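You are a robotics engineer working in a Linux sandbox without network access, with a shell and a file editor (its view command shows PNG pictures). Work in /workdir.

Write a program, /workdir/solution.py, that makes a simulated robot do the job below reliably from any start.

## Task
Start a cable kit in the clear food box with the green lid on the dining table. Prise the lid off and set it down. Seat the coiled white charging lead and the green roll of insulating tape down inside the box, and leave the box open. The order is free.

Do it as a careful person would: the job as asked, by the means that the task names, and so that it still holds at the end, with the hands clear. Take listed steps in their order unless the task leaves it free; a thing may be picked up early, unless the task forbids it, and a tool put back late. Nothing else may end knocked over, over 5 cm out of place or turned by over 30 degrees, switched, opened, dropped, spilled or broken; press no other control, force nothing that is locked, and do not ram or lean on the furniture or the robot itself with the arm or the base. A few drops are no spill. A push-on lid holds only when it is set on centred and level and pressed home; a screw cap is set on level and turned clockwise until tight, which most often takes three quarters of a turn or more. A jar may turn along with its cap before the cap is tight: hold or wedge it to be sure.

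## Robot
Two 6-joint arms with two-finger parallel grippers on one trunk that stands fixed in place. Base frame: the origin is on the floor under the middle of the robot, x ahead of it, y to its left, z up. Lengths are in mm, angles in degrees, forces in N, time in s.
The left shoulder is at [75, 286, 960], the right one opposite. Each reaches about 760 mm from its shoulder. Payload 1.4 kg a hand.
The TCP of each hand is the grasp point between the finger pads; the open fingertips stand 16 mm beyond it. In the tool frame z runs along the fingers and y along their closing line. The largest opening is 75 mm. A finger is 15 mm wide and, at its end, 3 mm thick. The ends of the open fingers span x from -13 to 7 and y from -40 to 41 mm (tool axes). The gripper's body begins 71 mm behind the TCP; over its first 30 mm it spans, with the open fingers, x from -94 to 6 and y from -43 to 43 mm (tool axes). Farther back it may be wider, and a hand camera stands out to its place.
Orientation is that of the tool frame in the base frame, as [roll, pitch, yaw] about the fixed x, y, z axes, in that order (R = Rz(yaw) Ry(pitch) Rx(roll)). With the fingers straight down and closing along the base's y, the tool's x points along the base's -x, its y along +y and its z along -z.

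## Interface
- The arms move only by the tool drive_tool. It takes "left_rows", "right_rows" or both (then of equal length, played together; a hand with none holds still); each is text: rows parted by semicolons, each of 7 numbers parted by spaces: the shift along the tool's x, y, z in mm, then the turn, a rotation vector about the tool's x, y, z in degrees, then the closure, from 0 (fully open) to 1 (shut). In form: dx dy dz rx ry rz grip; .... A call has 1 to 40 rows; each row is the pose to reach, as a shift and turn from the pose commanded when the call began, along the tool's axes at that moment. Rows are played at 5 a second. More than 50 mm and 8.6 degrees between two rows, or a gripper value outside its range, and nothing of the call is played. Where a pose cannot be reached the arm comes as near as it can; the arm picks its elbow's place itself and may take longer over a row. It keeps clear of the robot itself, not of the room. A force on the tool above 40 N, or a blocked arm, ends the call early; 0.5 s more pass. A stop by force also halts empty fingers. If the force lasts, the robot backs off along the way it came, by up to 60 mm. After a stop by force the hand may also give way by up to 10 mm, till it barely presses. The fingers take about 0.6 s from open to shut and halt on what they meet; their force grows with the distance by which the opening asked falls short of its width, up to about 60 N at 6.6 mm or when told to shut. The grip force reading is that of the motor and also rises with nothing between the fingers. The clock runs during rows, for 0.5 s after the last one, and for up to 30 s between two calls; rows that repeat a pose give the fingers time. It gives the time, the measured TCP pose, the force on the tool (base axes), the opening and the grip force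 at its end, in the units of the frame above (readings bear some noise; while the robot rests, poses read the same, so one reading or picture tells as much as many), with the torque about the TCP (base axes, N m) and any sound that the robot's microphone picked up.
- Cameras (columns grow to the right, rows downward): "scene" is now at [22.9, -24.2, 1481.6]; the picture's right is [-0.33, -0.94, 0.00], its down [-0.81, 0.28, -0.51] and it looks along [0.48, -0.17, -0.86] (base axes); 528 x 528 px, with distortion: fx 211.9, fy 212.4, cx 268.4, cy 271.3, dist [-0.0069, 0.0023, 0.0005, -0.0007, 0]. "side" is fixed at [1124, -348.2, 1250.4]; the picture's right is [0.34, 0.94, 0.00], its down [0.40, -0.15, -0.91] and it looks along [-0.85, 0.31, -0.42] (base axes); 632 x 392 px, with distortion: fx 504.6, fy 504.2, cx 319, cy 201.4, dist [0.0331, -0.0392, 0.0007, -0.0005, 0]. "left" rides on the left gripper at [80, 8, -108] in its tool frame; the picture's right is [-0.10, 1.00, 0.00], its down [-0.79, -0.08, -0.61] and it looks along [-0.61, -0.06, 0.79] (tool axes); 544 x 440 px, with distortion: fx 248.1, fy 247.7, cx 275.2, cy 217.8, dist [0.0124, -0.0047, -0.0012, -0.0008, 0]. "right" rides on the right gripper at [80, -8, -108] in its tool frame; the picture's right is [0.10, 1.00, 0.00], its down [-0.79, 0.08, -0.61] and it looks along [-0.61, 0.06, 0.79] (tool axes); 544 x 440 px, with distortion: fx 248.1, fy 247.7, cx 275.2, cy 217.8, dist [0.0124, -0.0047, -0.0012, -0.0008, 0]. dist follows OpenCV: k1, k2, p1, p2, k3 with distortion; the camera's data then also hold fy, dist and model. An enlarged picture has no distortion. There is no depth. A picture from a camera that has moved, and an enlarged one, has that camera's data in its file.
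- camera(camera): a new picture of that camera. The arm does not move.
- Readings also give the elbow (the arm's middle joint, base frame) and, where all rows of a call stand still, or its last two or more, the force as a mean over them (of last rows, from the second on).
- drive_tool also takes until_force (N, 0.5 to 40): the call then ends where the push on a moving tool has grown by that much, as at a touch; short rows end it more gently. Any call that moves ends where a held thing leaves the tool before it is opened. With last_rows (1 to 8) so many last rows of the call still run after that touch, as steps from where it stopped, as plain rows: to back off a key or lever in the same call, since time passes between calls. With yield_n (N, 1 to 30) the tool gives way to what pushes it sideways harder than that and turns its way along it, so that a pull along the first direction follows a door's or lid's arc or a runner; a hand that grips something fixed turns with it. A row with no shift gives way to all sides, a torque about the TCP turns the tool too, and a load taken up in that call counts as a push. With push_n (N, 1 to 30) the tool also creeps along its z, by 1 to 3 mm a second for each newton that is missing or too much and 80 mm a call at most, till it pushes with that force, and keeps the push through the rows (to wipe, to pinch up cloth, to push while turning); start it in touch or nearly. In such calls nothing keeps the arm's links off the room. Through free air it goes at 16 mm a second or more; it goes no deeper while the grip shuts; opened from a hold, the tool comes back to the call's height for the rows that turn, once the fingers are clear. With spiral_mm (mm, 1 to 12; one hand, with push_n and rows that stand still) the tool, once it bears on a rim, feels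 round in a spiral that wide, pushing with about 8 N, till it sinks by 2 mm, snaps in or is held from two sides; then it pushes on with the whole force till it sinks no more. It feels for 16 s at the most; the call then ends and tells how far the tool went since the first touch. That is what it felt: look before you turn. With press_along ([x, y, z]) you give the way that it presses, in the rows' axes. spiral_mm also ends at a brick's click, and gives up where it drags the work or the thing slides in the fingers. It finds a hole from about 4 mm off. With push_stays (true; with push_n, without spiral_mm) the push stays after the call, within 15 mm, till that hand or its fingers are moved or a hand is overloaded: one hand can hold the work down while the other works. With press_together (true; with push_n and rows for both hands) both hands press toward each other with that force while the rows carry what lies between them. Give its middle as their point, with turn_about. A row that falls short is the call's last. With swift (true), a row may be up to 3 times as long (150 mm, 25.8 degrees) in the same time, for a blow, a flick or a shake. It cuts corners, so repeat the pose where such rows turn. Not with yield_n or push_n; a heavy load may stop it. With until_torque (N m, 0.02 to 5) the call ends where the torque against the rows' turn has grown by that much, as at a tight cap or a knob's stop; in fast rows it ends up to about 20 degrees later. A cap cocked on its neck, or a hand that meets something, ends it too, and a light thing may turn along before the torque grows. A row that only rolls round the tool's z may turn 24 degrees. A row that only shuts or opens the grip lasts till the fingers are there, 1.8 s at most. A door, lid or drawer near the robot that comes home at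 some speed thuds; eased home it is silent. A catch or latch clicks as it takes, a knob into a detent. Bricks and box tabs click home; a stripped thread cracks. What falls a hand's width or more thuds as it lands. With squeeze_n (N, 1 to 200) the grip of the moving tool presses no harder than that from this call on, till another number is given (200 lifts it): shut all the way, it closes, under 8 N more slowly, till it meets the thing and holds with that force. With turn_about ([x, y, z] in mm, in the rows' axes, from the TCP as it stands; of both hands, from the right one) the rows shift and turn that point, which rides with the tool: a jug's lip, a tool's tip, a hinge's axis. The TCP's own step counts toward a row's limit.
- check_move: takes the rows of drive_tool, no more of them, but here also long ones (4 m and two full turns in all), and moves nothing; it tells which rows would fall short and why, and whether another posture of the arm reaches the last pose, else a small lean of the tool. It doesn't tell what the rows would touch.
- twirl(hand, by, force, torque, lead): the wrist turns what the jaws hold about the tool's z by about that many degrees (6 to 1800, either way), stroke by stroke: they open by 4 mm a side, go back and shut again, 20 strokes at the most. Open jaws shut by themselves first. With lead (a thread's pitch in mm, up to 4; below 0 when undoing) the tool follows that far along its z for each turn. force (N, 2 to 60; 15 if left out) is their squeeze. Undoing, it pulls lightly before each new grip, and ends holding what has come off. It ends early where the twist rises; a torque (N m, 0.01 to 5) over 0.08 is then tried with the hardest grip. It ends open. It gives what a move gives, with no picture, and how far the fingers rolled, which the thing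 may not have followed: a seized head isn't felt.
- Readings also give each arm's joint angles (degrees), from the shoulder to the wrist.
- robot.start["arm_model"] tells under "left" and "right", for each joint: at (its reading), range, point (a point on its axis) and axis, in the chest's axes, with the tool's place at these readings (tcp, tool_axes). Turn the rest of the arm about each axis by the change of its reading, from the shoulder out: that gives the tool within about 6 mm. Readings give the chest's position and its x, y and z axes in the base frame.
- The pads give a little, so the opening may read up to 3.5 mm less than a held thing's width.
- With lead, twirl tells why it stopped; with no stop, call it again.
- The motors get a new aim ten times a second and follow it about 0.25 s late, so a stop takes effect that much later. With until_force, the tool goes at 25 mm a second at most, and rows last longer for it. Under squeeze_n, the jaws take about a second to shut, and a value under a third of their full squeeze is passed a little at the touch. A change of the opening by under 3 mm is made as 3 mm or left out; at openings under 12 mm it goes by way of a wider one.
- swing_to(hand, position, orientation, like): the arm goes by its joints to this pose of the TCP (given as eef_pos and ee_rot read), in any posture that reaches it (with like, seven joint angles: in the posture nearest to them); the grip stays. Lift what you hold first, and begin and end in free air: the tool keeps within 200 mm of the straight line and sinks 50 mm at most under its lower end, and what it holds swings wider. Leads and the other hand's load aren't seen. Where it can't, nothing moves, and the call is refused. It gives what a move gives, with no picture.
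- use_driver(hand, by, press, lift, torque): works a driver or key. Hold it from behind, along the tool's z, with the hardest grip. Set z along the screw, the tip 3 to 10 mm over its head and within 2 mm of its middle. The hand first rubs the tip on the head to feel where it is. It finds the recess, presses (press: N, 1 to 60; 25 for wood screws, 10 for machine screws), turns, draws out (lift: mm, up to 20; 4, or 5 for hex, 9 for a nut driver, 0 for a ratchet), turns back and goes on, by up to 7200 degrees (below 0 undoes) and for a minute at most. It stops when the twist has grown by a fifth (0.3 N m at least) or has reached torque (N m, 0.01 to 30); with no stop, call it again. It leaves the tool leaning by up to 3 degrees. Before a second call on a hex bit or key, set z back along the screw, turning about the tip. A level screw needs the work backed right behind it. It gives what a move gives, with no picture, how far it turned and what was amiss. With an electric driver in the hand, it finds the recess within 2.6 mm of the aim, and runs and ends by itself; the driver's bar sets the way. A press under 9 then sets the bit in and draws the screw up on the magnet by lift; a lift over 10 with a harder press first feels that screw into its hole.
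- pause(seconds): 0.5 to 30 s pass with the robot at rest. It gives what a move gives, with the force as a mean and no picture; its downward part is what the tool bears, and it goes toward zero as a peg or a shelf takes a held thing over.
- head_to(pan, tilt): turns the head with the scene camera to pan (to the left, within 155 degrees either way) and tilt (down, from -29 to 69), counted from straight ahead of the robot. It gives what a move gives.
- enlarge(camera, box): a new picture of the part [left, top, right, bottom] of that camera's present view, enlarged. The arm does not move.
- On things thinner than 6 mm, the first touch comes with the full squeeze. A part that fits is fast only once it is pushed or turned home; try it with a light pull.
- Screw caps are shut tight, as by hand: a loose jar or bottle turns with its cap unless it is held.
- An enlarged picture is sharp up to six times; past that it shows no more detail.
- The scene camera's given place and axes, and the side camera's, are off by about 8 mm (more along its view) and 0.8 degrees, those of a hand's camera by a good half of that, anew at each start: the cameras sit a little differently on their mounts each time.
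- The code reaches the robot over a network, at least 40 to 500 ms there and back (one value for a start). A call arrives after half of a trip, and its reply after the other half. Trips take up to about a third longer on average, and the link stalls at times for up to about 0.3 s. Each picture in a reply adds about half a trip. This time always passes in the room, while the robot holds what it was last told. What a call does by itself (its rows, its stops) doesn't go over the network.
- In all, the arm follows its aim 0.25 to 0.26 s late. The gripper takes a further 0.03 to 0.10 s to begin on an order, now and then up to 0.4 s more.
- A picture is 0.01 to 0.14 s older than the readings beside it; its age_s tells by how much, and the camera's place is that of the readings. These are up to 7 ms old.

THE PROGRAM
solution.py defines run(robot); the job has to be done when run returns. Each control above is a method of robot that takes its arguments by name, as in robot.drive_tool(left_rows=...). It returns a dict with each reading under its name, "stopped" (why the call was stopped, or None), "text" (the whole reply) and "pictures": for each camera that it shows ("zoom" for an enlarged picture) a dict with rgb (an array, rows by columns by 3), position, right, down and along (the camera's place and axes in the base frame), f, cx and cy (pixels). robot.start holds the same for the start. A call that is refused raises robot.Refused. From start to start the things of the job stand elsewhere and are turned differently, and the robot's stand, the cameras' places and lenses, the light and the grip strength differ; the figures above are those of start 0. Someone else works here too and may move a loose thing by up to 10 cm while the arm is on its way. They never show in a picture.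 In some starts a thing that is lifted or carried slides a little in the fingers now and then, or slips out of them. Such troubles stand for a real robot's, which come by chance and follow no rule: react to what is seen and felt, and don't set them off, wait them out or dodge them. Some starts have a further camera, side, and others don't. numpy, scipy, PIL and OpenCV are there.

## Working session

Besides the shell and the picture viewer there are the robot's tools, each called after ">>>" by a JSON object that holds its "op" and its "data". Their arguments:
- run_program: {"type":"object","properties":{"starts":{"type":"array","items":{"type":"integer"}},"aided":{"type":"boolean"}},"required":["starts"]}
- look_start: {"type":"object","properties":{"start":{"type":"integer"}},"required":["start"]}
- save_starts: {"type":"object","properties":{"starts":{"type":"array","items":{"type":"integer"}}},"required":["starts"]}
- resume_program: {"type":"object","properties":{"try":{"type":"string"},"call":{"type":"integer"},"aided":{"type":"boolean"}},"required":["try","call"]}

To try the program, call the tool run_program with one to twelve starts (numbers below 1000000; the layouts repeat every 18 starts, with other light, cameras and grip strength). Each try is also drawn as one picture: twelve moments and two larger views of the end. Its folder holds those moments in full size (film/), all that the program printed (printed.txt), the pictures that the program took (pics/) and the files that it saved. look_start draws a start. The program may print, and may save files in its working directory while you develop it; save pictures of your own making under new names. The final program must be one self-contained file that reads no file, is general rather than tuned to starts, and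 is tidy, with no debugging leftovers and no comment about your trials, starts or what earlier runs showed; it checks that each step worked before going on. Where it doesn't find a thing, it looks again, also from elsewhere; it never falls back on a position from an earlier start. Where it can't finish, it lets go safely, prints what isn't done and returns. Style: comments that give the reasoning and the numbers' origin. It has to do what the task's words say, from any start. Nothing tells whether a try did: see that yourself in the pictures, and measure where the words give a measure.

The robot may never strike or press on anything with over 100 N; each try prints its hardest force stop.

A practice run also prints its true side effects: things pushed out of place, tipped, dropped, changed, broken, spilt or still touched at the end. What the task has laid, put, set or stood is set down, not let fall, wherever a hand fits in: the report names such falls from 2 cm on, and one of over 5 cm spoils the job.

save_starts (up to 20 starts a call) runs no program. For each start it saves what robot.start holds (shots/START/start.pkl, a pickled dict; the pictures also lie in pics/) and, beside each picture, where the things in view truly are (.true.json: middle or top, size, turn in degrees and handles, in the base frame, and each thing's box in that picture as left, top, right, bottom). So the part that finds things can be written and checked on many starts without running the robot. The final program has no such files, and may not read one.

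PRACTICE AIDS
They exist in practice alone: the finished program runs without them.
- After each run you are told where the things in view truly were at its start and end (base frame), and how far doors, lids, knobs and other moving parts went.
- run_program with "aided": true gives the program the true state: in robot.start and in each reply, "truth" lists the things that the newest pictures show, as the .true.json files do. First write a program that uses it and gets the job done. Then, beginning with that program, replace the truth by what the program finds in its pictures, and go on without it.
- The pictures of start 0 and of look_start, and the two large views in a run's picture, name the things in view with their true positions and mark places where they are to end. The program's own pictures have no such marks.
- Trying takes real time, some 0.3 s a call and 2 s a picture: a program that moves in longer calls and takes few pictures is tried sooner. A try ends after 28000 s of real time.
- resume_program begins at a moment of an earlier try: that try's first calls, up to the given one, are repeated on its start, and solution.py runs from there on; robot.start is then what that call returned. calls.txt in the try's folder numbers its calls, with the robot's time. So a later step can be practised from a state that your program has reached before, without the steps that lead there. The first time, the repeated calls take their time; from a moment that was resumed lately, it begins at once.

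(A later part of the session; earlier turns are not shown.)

View /workdir/pics/t.png

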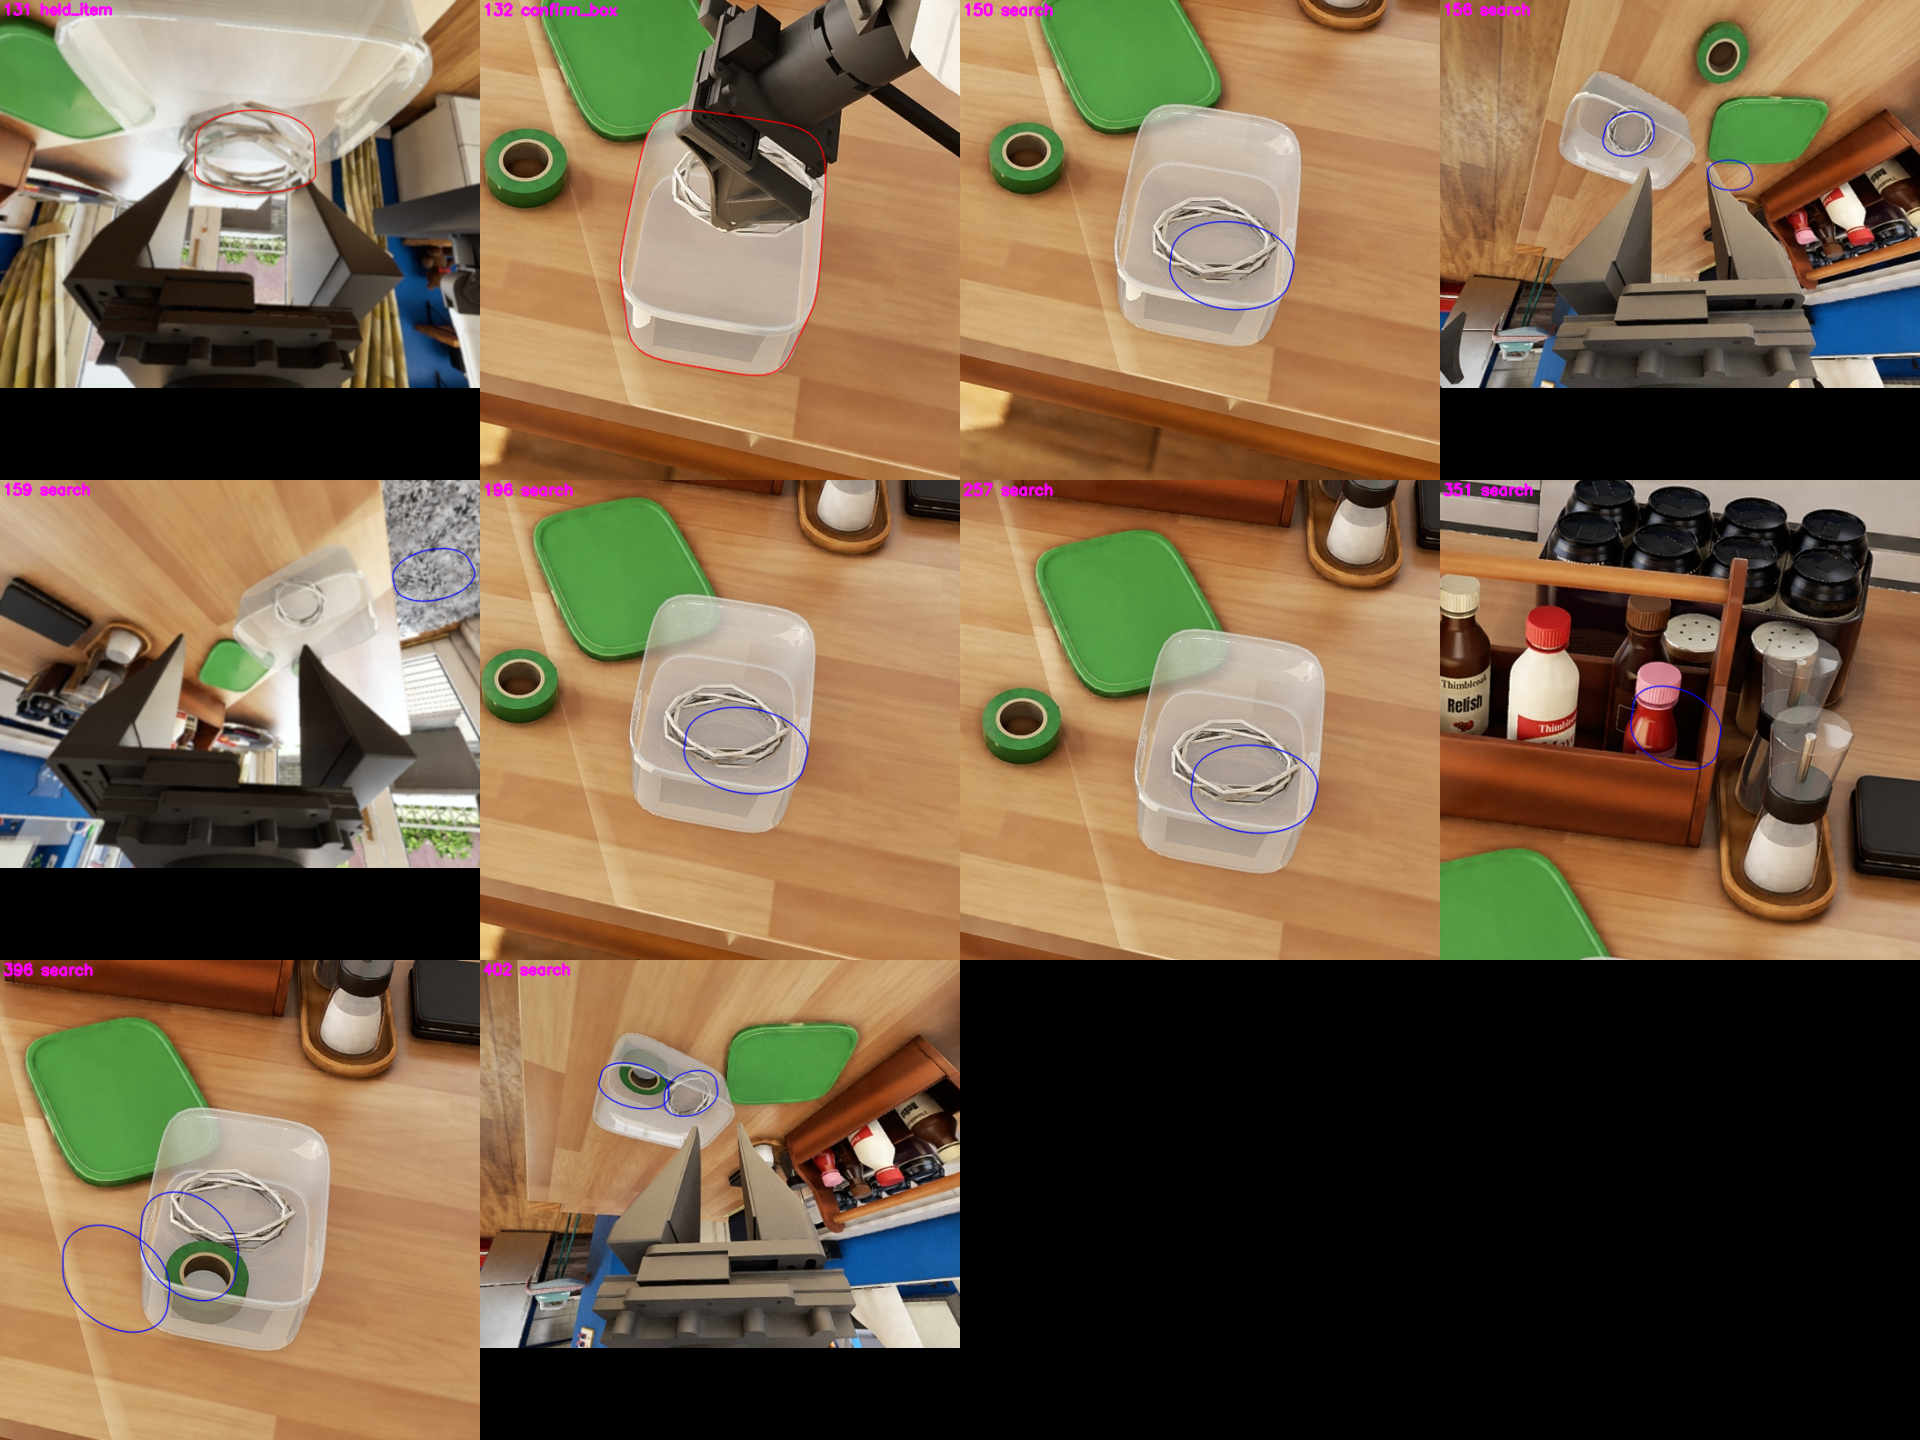

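```bash
cd /workdir/src; wc -l *.py; cat b.sh; cat 10_geometry.py 20_arm.py
```

```text
   103 10_geometry.py
   218 20_arm.py
   173 30_vision.py
   122 35_things.py
   135 40_calibration.py
    39 45_room.py
    96 48_scene.py
   125 50_prise.py
   102 55_lid.py
   247 60_items.py
    49 70_run.py
    86 90_debug.py
    12 x1.py
    24 x10.py
    13 x11.py
    14 x12.py
    15 x13.py
    23 x14.py
    22 x15.py
    41 x2.py
    33 x20.py
    38 x21.py
    28 x3.py
    41 x4.py
    24 x5.py
    12 x6.py
    31 x7.py
    18 x8.py
    19 x9.py
  1903 total
#!/bin/bash
# b.sh [experiment]: with an argument, adds the debug layer and that experiment
cd /workdir/src; if [ -z "$1" ]; then cat [1-8]*.py > ../solution.py; else cat [1-8]*.py 90_debug.py $1 > ../solution.py; fi; python3 -m py_compile ../solution.py
"""Opens the food box, lays its lid on the table and seats the coiled lead and the tape in the box.

Lengths are in mm, angles in degrees, forces in N. A pose is a pair (position, matrix of axes).
"""
import collections
import itertools

import cv2
import numpy as np
from scipy import ndimage
from scipy.optimize import least_squares
from scipy.spatial import ConvexHull
from scipy.spatial.transform import Rotation

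UP = np.array([0.0, 0.0, 1.0])
WIDEST = 75.0  # the largest opening of a hand


class Trouble(Exception):
    """A step cannot be finished."""


# ---------------------------------------------------------------- geometry

def turn(vector):
    """The matrix of a rotation vector."""
    return cv2.Rodrigues(np.radians(np.asarray(vector, float)))[0]


def turn_of(matrix):
    """The rotation vector of a matrix."""
    return np.degrees(Rotation.from_matrix(matrix).as_rotvec())


def length(vector):
    return float(np.linalg.norm(vector))


def unit(vector):
    return np.asarray(vector, float) / length(vector)


def level(heading):
    """The level unit vector of a heading."""
    return turn(UP * heading)[:, 0]


def heading_of(vector):
    return float(np.degrees(np.arctan2(vector[1], vector[0])))


def wrapped(angle, period=360):
    return (angle + period / 2) % period - period / 2


def aim(heading, pitch, roll=0):
    """Tool axes with the fingers along a heading and pitched down; unrolled, they close level."""
    return turn(UP * heading) @ turn([0, 90 + pitch, 0]) @ turn(UP * roll)


def placed(pose, points):
    """Points given in the frame of a pose, in the frame that the pose is given in."""
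    return pose[0] + np.asarray(points, float) @ pose[1].T


def within(pose, points):
    """The inverse of placed."""
    return (np.asarray(points, float) - pose[0]) @ pose[1]


def chain(outer, inner):
    return placed(outer, inner[0]), outer[1] @ inner[1]


def lying(x, y, z, yaw):
    """The pose of a thing that lies level."""
    return np.array([x, y, z], float), turn(UP * yaw)


def yaw_of(pose):
    return heading_of(pose[1][:, 0])


def tilt_of(pose):
    return float(np.degrees(np.arccos(np.clip(pose[1][2, 2], -1, 1))))


def ring(a, b, z, power=2.0, count=72):
    """Points of the level curve |x/a|^power + |y/b|^power = 1."""
    angles = np.arange(count) * 2 * np.pi / count
    c, s = np.cos(angles), np.sin(angles)
    radius = (abs(c) ** power + abs(s) ** power) ** (-1 / power)
    return np.c_[a * radius * c, b * radius * s, np.full(count, float(z))]


# The things' shapes, measured in pictures. The lid's frame is at the middle of its top, x along it.
LID_A, LID_B, LID_THICK, SQUARENESS = 92.1, 67.6, 9.0, 4.9
LID = np.r_[ring(LID_A - 1, LID_B - 1, 0, SQUARENESS), ring(LID_A, LID_B, -1, SQUARENESS),
            ring(LID_A, LID_B, -8.5, SQUARENESS)]
SHUT_HEIGHT = 73.0  # the top of the shut box over the table
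USUAL_TABLE = 760.0  # a dining table's height: a first guess, which the calibration refines


# ---------------------------------------------------------------- arms

# The joints' springs in N m per radian, from how far the tool yields to a known push.
JOINT_SPRING = np.array([80, 80, 80, 10, 10, 10.0])
JOINT_MARGIN = 3.0  # targets keep this far from the joints' ends, which leaves room for corrections
MM_PER_DEGREE = 3.0  # weighs a turn against a shift where a pose is not fully in reach


class Arm:
    """One arm. Its joints truly stand at their readings plus `offset`, which calibration finds."""

    def __init__(self, start, side):
        model = start["arm_model"][side]
        chest = np.array(start["chest position"], float), np.array(start["chest axes"], float).T
        self.side, self.sign = side, 1 if side == "left" else -1
        self.real = [i for i, axis in enumerate(model["axis"]) if length(axis) > 0.5]
        self.zero = np.array(model["at"], float)[self.real]
        self.low, self.high = np.array(model["range"], float)[self.real].T
        self.points = placed(chest, model["point"])[self.real]
        self.axes = np.array([unit(chest[1] @ model["axis"][i]) for i in self.real])
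        self.tool = placed(chest, model["tcp"]), chest[1] @ Rotation.from_matrix(
            np.array(model["tool_axes"], float).T).as_matrix()
        self.offset = np.zeros(6)
        self.mount = np.zeros(3)  # the hand camera's true place less its given one, in tool axes
        self.read(start)
        self.command, self.gap_command = self.q.copy(), self.gap

    def read(self, reply):
        side = self.side
        self.reading = (np.array(reply[side + "_eef_pos"], float),
                        Rotation.from_euler("xyz", reply[side + "_ee_rot"], degrees=True).as_matrix())
        self.gap = reply[side + "_finger_gap"]
        # The pose is given more finely than the angles, so the angles are taken from it.
        angles = np.array(reply[side + "_joint angles"], float)[self.real]
        self.q = self.solve(self.reading, angles, np.zeros(6), -5)[0]

    def forward(self, q):
        """The tool's pose at these angles, and its shift and turn per radian of each joint."""
        R, shift, points, axes = np.eye(3), np.zeros(3), [], []
        for point, axis, angle in zip(self.points, self.axes, q - self.zero):
            points.append(R @ point + shift)
            axes.append(R @ axis)
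            step = turn(axis * angle)
            shift, R = shift + R @ (point - step @ point), R @ step
        pose = chain((shift, R), self.tool)
        return pose, np.r_[np.cross(axes, pose[0] - np.array(points)).T, np.transpose(axes)]

    def solve(self, pose, q, offset, margin):
        """Damped Newton steps to the angles that come nearest to a pose; gives them and the miss."""
        low, high = self.low + margin, self.high - margin
        q = np.clip(q, low, high)
        for _ in range(40):
            (p, R), J = self.forward(q + offset)
            error = np.r_[pose[0] - p, turn_of(pose[1] @ R.T) * MM_PER_DEGREE]
            J = np.r_[np.radians(J[:3]), J[3:] * MM_PER_DEGREE]
            free = np.ones(6)
            for _ in range(2):  # the second pass leaves out the joints that press on their ends
                A = J * free
                step = np.linalg.solve(A.T @ A + 0.01 * np.eye(6), A.T @ error)
                free = free * ~(((q <= low) & (step < 0)) | ((q >= high) & (step > 0)))
            if abs(step).max() < 0.005:
                break
            q = np.clip(q + step * min(1, 20 / abs(step).max()), low, high)
        return q, length(error)

    def angles(self, pose, near=None):
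        """The readings at which the tool truly has a pose, or comes nearest to it."""
        return self.solve(pose, self.q if near is None else near, self.offset, JOINT_MARGIN)[0]

    def reaches(self, pose):
        return self.solve(pose, self.zero, self.offset, JOINT_MARGIN)[1] < 0.5

    def pose_at(self, q):
        return self.forward(q + self.offset)[0]

    @property
    def pose(self):
        return self.pose_at(self.q)

    def line(self, pose, speed, start):
        """Angles along the straight way from the angles `start` to a pose, one set for each row."""
        p, R = self.pose_at(start)
        shift, spin = pose[0] - p, turn_of(pose[1] @ R.T)
        count = int(max(length(shift) / speed, length(spin) / min(7, speed / 3))) + 1
        path = [start]
        for part in np.arange(1, count + 1) / count:
            path.append(self.angles((p + shift * part, turn(spin * part) @ R), path[-1]))
        return path

    def pressing(self, pose, force, point):
        """The command at which the springs hold the tool at a pose while its point pushes so."""
        q = self.angles(pose)
        (_, R), J = self.forward(q + self.offset)
        torque = (J[:3].T @ force + J[3:].T @ np.cross(R @ point, force)) / 1000
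        return q + np.degrees(torque / JOINT_SPRING)

    def row(self, q, origin):
        p, R = self.forward(q)[0]
        return np.r_[within(origin, p), turn_of(origin[1].T @ R)]

    def rows(self, path):
        """The rows of drive_tool for angles along a way."""
        origin = self.forward(self.command)[0]
        grip = float(np.clip(1 - self.gap_command / WIDEST, 0, 1))
        return "; ".join(" ".join(f"{v:.3f}" for v in [*self.row(q, origin), grip]) for q in path)

    def row_sized(self, a, b):
        """Whether the step between two sets of angles is within a row's 50 mm and 8.6 degrees."""
        step = self.row(b, self.forward(a)[0])
        return length(step[:3]) < 47 and length(step[3:]) < 8.2


def resampled(path, count):
    """That many evenly spread steps along a way, without its beginning."""
    path = np.array(path)
    at = np.arange(1, count + 1) * (len(path) - 1) / count
    return np.array([np.interp(at, np.arange(len(path)), column) for column in path.T]).T


class Body:
    """Both arms and the cameras, in the terms of the calibrated room."""

    def __init__(self, robot):
        self.robot = robot
        self.left, self.right = self.arms = [Arm(robot.start, side) for side in ("left", "right")]
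        self.head_error = np.zeros(6)  # the scene camera's true shift and turn from its given pose
        self.table = USUAL_TABLE
        self.sounds = ""

    def other(self, arm):
        return self.right if arm is self.left else self.left

    def call(self, name, **arguments):
        reply = getattr(self.robot, name)(**arguments)
        self.sounds += str(reply.get("heard") or "")
        if "left_eef_pos" in reply:
            for arm in self.arms:
                arm.read(reply)
        return reply

    def play(self, paths, hold=0, **options):
        """Drives arms along ways of angles, together. False if the robot stopped by itself."""
        paths = {arm: np.clip(path, arm.low + 0.5, arm.high - 0.5) for arm, path in paths.items()}
        count = max(len(path) for path in paths.values()) - 1
        while True:
            steps = {arm: resampled(path, count) for arm, path in paths.items()}
            if all(arm.row_sized(a, b) for arm, path in steps.items()
                   for a, b in zip([paths[arm][0], *path], path)):
                break
            count += 1 + count // 4
        steps = {arm: np.r_[path, np.repeat(path[-1:], hold, 0)] for arm, path in steps.items()}
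        for first in range(0, count + hold, 40):
            part = {arm: path[first:first + 40] for arm, path in steps.items()}
            reply = self.call("drive_tool", **options,
                              **{arm.side + "_rows": arm.rows(path) for arm, path in part.items()})
            for arm, path in part.items():
                arm.command = arm.q.copy() if reply["stopped"] else path[-1]
            if reply["stopped"]:
                return False
        return True

    def go(self, targets, speed=30, exact=False):
        """Moves tools straight to poses, `speed` mm a row. Friction leaves a tool some millimetres
        short; with `exact`, what is missing is added to the command, twice at the most."""
        if not self.play({arm: arm.line(pose, speed, arm.command) for arm, pose in targets.items()}):
            raise Trouble("an arm met something on its way")
        goals = {arm: arm.command.copy() for arm in targets}
        for _ in range(2 if exact else 0):
            off = {arm: q for arm, q in goals.items() if length(arm.pose_at(q)[0] - arm.pose[0]) > 1.5}
            if off:
                self.ease({arm: arm.command + q - arm.q for arm, q in off.items()})

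    def ease(self, commands, rows=2, hold=1):
        """Moves the commands to other angles, joint by joint."""
        paths = {arm: np.linspace(arm.command, q, rows + 1) for arm, q in commands.items()}
        if not self.play(paths, hold):
            raise Trouble("an arm met something on its way")

    def creep(self, arm, pose, speed=5):
        """A short, straight move into possible contact. The command keeps the lead that friction
        needs, and makes up 6 mm more at the most. Gives how far the tool ends above the pose."""
        lead, goal = arm.command - arm.q, arm.angles(pose)
        if not self.play({arm: np.array(arm.line(pose, speed, arm.q)) + lead}, hold=1):
            raise Trouble("an arm met something on its way")
        miss = length(pose[0] - arm.pose[0])
        if miss > 1.5:
            self.ease({arm: arm.command + (goal - arm.q) * min(1, 6 / miss)})
        return arm.pose[0][2] - pose[0][2]

    def shift(self, arm, by, **how):
        """Moves a tool by that much from where it is."""
        self.go({arm: (arm.pose[0] + by, arm.pose[1])}, **how)

    def grip(self, gaps, squeeze=200):
        """Sets the fingers' openings with the arms at rest."""
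        for arm, gap in gaps.items():
            arm.gap_command = gap
        self.play({arm: [arm.command] * 2 for arm in gaps}, hold=2, squeeze_n=squeeze)

    def look(self, arm=None, box=None):
        """A new view from a hand's camera or, with no arm, the head's; with a box, enlarged."""
        name = arm.side if arm else "scene"
        if box is None:
            picture = self.call("camera", camera=name)["pictures"][name]
        else:
            picture = self.call("enlarge", camera=name, box=[int(v) for v in box])["pictures"]["zoom"]
        return View(self, picture, arm)

    def look_closely(self, view, point, radius):
        """An enlarged view of that much around a point, from the camera that took a whole view."""
        height, width = view.rgb.shape[:2]
        # An enlargement is sharp up to six times.
        part = np.clip(2 * radius * view.focal / length(point - view.pose[0]) / height, 1 / 6, 1)
        half = np.array([width, height]) * part / 2
        middle = np.clip(view.pixels(point), half, [width, height] - half)
        return self.look(view.arm, [*(middle - half), *(middle + half)])
```

```bash
cd /workdir/src; cat 30_vision.py 35_things.py
```

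```text
# ---------------------------------------------------------------- pictures

FINE = 248.0  # a hand camera's focal length: misfits are counted in its pixels


class View:
    """A picture with its camera's place, which follows later changes of the calibration."""

    def __init__(self, body, picture, arm):
        self.body, self.arm, self.rgb, self.focal = body, arm, picture["rgb"], picture["f"]
        self.matrix = np.array([[picture["f"], 0, picture["cx"]],
                                [0, picture.get("fy", picture["f"]), picture["cy"]], [0, 0, 1.0]])
        self.distortion = np.array(picture.get("dist", [0] * 5), float)
        axes = np.array([picture["right"], picture["down"], picture["along"]], float).T
        self.given = np.array(picture["position"], float), Rotation.from_matrix(axes).as_matrix()
        if arm:
            self.q = arm.q.copy()
            self.on_tool = within(arm.reading, self.given[0]), arm.reading[1].T @ self.given[1]

    @property
    def pose(self):
        if self.arm:
            return chain(self.arm.pose_at(self.q), (self.on_tool[0] + self.arm.mount, self.on_tool[1]))
        return chain(self.given, (self.body.head_error[:3], turn(self.body.head_error[3:])))

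    def pixels(self, points):
        """Where points of the room show. Those beside or behind the camera land outside the picture."""
        local = within(self.pose, points)
        flat = np.clip(local[..., :2] / np.maximum(local[..., 2:], 1e-3), -2.5, 2.5).reshape(-1, 2)
        x, y = flat.T
        k1, k2, p1, p2, k3 = self.distortion[:5]
        r2 = np.minimum(x * x + y * y, 3.0)
        radial = 1 + r2 * (k1 + r2 * (k2 + r2 * k3))
        bent = np.c_[x * radial + 2 * p1 * x * y + p2 * (r2 + 2 * x * x),
                     y * radial + 2 * p2 * x * y + p1 * (r2 + 2 * y * y), np.ones_like(x)]
        return (bent @ self.matrix.T)[:, :2].reshape(local.shape[:-1] + (2,))

    def slopes(self, pixels):
        """The rays of pixels, as x / z and y / z in the camera's axes."""
        pixels = np.asarray(pixels, np.float64).reshape(-1, 1, 2)
        return cv2.undistortPoints(pixels, self.matrix, self.distortion).reshape(-1, 2)

    def shows(self, points, border=3):
        pixels = self.pixels(points)
        return ((pixels >= border) & (pixels < np.array(self.rgb.shape[1::-1]) - border)).all(-1)

    def plan(self, middle, reach, grain):
        """The picture laid on the level plane through a point: the colours, the points they belong
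        to, and which of them are in the picture."""
        steps = np.arange(-reach, reach + grain / 2, grain)
        points = middle + np.stack([*np.meshgrid(steps, steps), np.zeros((len(steps),) * 2)], -1)
        colours = cv2.remap(self.rgb, self.pixels(points).astype(np.float32), None, cv2.INTER_LINEAR)
        return colours, points, self.shows(points, 1)


def blobs(mask, least):
    """The connected parts of a mask with at least that many pixels, the largest first."""
    count, labels, stats, _ = cv2.connectedComponentsWithStats(mask.astype(np.uint8))
    order = 1 + np.argsort(-stats[1:, cv2.CC_STAT_AREA])
    return [labels == i for i in order if stats[i, cv2.CC_STAT_AREA] >= least]


def disc(radius):
    return cv2.getStructuringElement(cv2.MORPH_ELLIPSE, (2 * round(radius) + 1,) * 2)


def greenness(rgb):
    """How far green outweighs both other colours. The 25 keeps the grain of dark parts from counting."""
    smooth = cv2.GaussianBlur(rgb.astype(np.float32), (0, 0), 0.7)
    return (smooth[..., 1] - np.maximum(smooth[..., 0], smooth[..., 2])) / (smooth[..., 1] + 25)


def paleness(rgb):
    """High for white, middling for the milky box, and low for wood, green and the dark hands."""
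    smooth = cv2.GaussianBlur(rgb.astype(np.float32), (0, 0), 0.7)
    return smooth.min(2) / (smooth.max(2) + 100)


def green(rgb):
    return cv2.morphologyEx((greenness(rgb) > 0.07).astype(np.uint8), cv2.MORPH_OPEN, np.ones((3, 3)))


def border_points(rgb, mask):
    """Points of a blob's outer border, set to a fraction of a pixel where the colour is half way.
    Stretches along something black are left out: there a finger hides the true border."""
    contours, _ = cv2.findContours(mask.astype(np.uint8), cv2.RETR_EXTERNAL, cv2.CHAIN_APPROX_NONE)
    points = max(contours, key=len)[:, 0].astype(float)
    smooth = ndimage.gaussian_filter1d(points, 2.5, axis=0, mode="wrap")
    along = np.roll(smooth, -1, 0) - np.roll(smooth, 1, 0)
    outward = along[:, ::-1] * [-1, 1] / (np.linalg.norm(along, axis=1, keepdims=True) + 1e-9)
    keep = ((points > 5) & (points < np.array(mask.shape[::-1]) - 6)).all(1)
    keep &= np.arange(len(points)) % max(2, len(points) // 200) == 0
    points, outward = points[keep], outward[keep]
    if not len(points):
        return points
    steps = np.arange(-3.5, 4.6, 0.5)
    across = (points[:, None] + steps[:, None] * outward[:, None]).astype(np.float32)
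    colours = cv2.remap(rgb.astype(np.float32), across, None, cv2.INTER_LINEAR)
    inner, outer = colours[:, :3].mean(1, keepdims=True), colours[:, -3:].mean(1, keepdims=True)
    change = outer - inner
    outside = np.clip(((colours - inner) * change).sum(-1) / ((change ** 2).sum(-1) + 1e-6), 0, 1)
    points = points + (steps[-1] + 0.25 - outside.sum(1, keepdims=True) * 0.5) * outward
    return points[outer[:, 0].max(1) > 75]


def outline_misfit(camera, points, slopes):
    """How far rays pass outside the outline of a convex thing, in pixels of a hand camera."""
    local = within(camera, points)
    local = local[local[:, 2] > 8]
    if len(local) < 20:
        return np.full(len(slopes), FINE)
    sides = ConvexHull(local[:, :2] / local[:, 2:], qhull_options="QJ").equations
    return (slopes @ sides[:, :2].T + sides[:, 2]).max(1) * FINE


def green_border(view, points):
    """The rays to the border of the green that lies nearest to where a thing is expected."""
    expected = np.zeros(view.rgb.shape[:2], np.uint8)
    cv2.fillConvexPoly(expected, cv2.convexHull(view.pixels(points).astype(np.int32)), 1)
    away = ndimage.distance_transform_edt(1 - expected)
    parts = blobs(green(view.rgb), max(40, expected.sum() / 30))[:5]
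    far = [np.median(away[part]) for part in parts]
    border = [border_points(view.rgb, part) for part, d in zip(parts, far) if d < min(far) + 10]
    border = np.concatenate(border) if border else []
    return view.slopes(border) if len(border) >= 20 else None


def robust_fit(misfit, spread, scales=(8, 3, 1, 0.4), x=np.zeros(6)):
    """The changes that make most misfits small, each change being expected within its spread.
    The misfits that count are narrowed down step by step, so that stray points drop out."""
    def residuals(x, scale):
        d = misfit(x)  # neighbours share their errors, so all together count as ten points
        return np.r_[np.sign(d) * scale * np.sqrt(np.log1p((d / scale) ** 2) * 10 / len(d)), x / spread]
    for scale in scales:
        x = least_squares(residuals, x, args=(scale * 2,), x_scale=spread, max_nfev=20).x
    return x


def fit_green(view, shape, guess, spread, pivot=None):
    """Fits a convex green thing to its outline, beginning at a guess; `spread` tells how far that
    may be off in shift and in turn about a pivot. Gives the pose and the rays that agree, or None."""
    slopes = green_border(view, placed(guess, shape))
    if slopes is None:
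        return None
    camera, pivot = view.pose, guess[0] if pivot is None else pivot

    def moved(x):
        spin = turn(x[3:])
        return pivot + spin @ (guess[0] - pivot) + x[:3], spin @ guess[1]

    def misfit(x):
        return outline_misfit(camera, placed(moved(x), shape), slopes)

    x = robust_fit(misfit, np.array(spread, float))
    agree = abs(misfit(x)) < max(0.4, min(1.2, 1.5 * FINE / view.focal))
    return (moved(x), slopes[agree]) if agree.sum() >= max(20, 0.4 * len(slopes)) else None


def lid_in_plan(view, middle, reach, height):
    """A rough pose of the lid, if a green patch of its size lies at that height near a point."""
    grain = 3.0
    colours, points, _ = view.plan(np.r_[middle[:2], height - 4], reach, grain)
    # A disc wider than the tape's wall fits into the lid alone, which parts the two where they meet.
    broad = cv2.morphologyEx(green(colours), cv2.MORPH_OPEN, disc(22 / grain))
    for part in blobs(broad, 0.5 * 4 * LID_A * LID_B / grain ** 2):
        (x, y), (a, b), angle = cv2.minAreaRect(points[part][:, :2].astype(np.float32))
        if a < b:
            a, b, angle = b, a, angle + 90
        if abs(a - 2 * LID_A) < 30 and abs(b - 2 * LID_B) < 30:
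            return lying(x, y, height, wrapped(angle, 180))
    return None


# ---------------------------------------------------------------- the things

class Kind:
    """A thing whose outline from above is the curve |x/a|^power + |y/b|^power = 1. Its frame is at
    the middle of its top. `shape` are points on its hull, `colour` tells it from the table, and
    `hole` is the part of its half sizes that shows the ground."""

    def __init__(self, name, a, b, height, power, colour, shape, hole=0.0):
        self.name, self.a, self.b, self.height, self.power = name, a, b, height, power
        self.colour, self.shape, self.hole = colour, np.concatenate(shape), hole

    def outside(self, local):
        """About how far points in the thing's frame lie outside its outline, seen from above."""
        x, y = abs(local[..., 0]) + 1e-6, abs(local[..., 1]) + 1e-6
        size = ((x / self.a) ** self.power + (y / self.b) ** self.power) ** (1 / self.power)
        slope = np.hypot((x / self.a / size) ** (self.power - 1) / self.a,
                         (y / self.b / size) ** (self.power - 1) / self.b)
        return (size - 1) / slope

    def room(self, pose, points):
        """How near points come to the thing."""
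        local = within(pose, points)
        return float(np.maximum(self.outside(local), local[..., 2]).min())


LID_KIND = Kind("lid", LID_A, LID_B, LID_THICK, SQUARENESS, greenness, [LID])
BOX = Kind("box", 88.0, 65.0, 69.0, SQUARENESS, paleness,
           [ring(88, 65, 0, SQUARENESS), ring(82, 59, -64, SQUARENESS), ring(79, 56, -69, SQUARENESS)])
TAPE = Kind("tape", 31.0, 31.0, 19.0, 2.0, greenness, [ring(31, 31, 0), ring(31, 31, -19)], 0.35)
COIL = Kind("lead", 47.0, 34.0, 22.0, 2.0, paleness, [ring(47, 34, -2), ring(47, 34, -20)], 0.4)


def spot(view, kind, middle, reach, yaws=range(0, 180, 15)):
    """Rough poses of a thing whose top lies near a point, with their contrast, the likeliest first.
    Its outline is laid on the picture everywhere and compared with what is just outside, sector by
    sector. Two sectors of eight may be hidden; a patch of sun or a long edge fails in more."""
    camera, plane = view.pose[0], middle - UP * kind.height / 2
    grain, band = (4.0, 12) if kind is BOX else (np.clip(length(plane - camera) / view.focal, 2, 3), 8)
    colours, points, shown = view.plan(plane, reach + 1.6 * kind.a, grain)
    picture = np.where(shown, kind.colour(colours), np.median(kind.colour(colours)[shown]) if shown.any() else 0)
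    half = int((kind.a + band + kind.height) / grain)
    rows, columns = np.mgrid[-half:half + 1, -half:half + 1]
    sectors = (np.arctan2(rows, columns) / np.pi * 4).round().astype(int) % 8

    def mean_over(mask):
        return cv2.filter2D(picture.astype(np.float32), -1, (mask / max(mask.sum(), 1)).astype(np.float32))

    yaws = [0] if kind.a == kind.b else list(yaws)
    scores = []
    for yaw in yaws:
        sight = placed(lying(*middle, yaw), kind.shape) - camera
        shadow = camera + sight * (plane - camera)[2] / sight[:, 2:] - plane
        inside = np.zeros(sectors.shape, np.uint8)
        cv2.fillConvexPoly(inside, cv2.convexHull((shadow[:, :2] / grain + half).round().astype(np.int32)), 1)
        depth = (ndimage.distance_transform_edt(inside) - ndimage.distance_transform_edt(1 - inside)) * grain
        hole = mean_over(depth > depth.max() - kind.hole * kind.b) if kind.hole else -np.inf
        contrasts = [mean_over((sectors == i) & (depth > 0) & (depth <= band))
                     - np.maximum(mean_over((sectors == i) & (depth < 0) & (depth >= -band)), hole)
                     for i in range(8)]
        scores.append(np.sort(contrasts, 0)[2:5].mean(0))
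    best = np.where(abs(points - plane).max(2) <= reach, np.max(scores, 0), -1)
    peaks = np.argwhere((best == ndimage.maximum_filter(best, int(kind.b / grain))) & (best > 0.015))
    found = [(best[i, j], lying(*points[i, j, :2], middle[2], yaws[np.argmax(np.array(scores)[:, i, j])]))
             for i, j in sorted(peaks, key=lambda peak: -best[tuple(peak)])[:4]]
    return found


def edges_near(view, picture, points, reach):
    """Looks across the outline of points for the outermost place where a picture's value falls steeply.
    Gives the rays to these places, and at how many places the outline is in view."""
    corners = cv2.convexHull(view.pixels(points).astype(np.float32))[:, 0].astype(float)
    corners = np.r_[corners, corners[:1]]
    run = np.r_[0, np.cumsum(np.linalg.norm(np.diff(corners, axis=0), axis=1))]
    outline = np.stack([np.interp(np.arange(120) * run[-1] / 120, run, c) for c in corners.T], 1)
    along = np.roll(outline, -1, 0) - np.roll(outline, 1, 0)
    outward = along[:, ::-1] * [1, -1] / (np.linalg.norm(along, axis=1, keepdims=True) + 1e-9)
    scale = view.focal / max(within(view.pose, points)[:, 2].mean(), 50)
    steps = np.arange(-reach * scale - 3, reach * scale + 3, 0.25)
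    across = outline[:, None] + steps[:, None] * outward[:, None]
    seen = ((across >= 0) & (across < np.array(picture.shape[::-1]) - 1)).all((1, 2))
    values = cv2.remap(picture, across.astype(np.float32), None, cv2.INTER_LINEAR)
    fall = -ndimage.gaussian_filter1d(values, 4, axis=1, order=1, mode="nearest")
    steep = (fall == ndimage.maximum_filter1d(fall, 9, axis=1)) & (fall > 0.5 * fall.max(1, keepdims=True))
    steep &= fall > 0.0015  # per quarter pixel; the wood's own figure stays below this
    last = len(steps) - 1 - np.argmax(steep[:, ::-1], 1)
    edges = across[np.arange(len(across)), last][seen & steep.any(1)]
    return (view.slopes(edges) if len(edges) else edges), seen.sum()


def fit_edges(view, kind, guess, spread, reach=10):
    """Fits a thing to its edges, beginning at a guess; `spread` tells how far that may be off in
    shift and turn. Gives the pose and the part of its outline that agrees."""
    camera, picture, share = view.pose, kind.colour(view.rgb), 0.0
    scale = FINE / length(guess[0] - camera[0])  # of misfits, per mm

    def moved(x):
        return guess[0] + x[:3], turn(x[3:]) @ guess[1]

    def misfit(x):
        return outline_misfit(camera, placed(moved(x), kind.shape), slopes) / scale

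    x = np.zeros(6)
    for width in (reach, 5):
        slopes, seen = edges_near(view, picture, placed(moved(x), kind.shape), width)
        if len(slopes) < 25:
            return guess, 0.0
        x = robust_fit(misfit, np.array(spread, float), (width / 3, 0.8), x)
        share = (abs(misfit(x)) < 2.2).sum() / max(seen, 70)
    return moved(x), share


def locate(view, kind, middle, reach, yaws=range(0, 180, 15)):
    """The level pose of a thing whose top lies near a point, or None if it does not show there."""
    # The head is too far off to judge a small thing's height, which is known anyway.
    spread = [8, 8, 4, 1.5, 1.5, 10] if view.arm else [8, 8, 0.5, 0.3, 0.3, 10]
    for _, rough in spot(view, kind, middle, reach, yaws)[:2]:
        pose, share = fit_edges(view, kind, rough, spread)
        if share > 0.55:
            return lying(*pose[0], yaw_of(pose))
    return None
```

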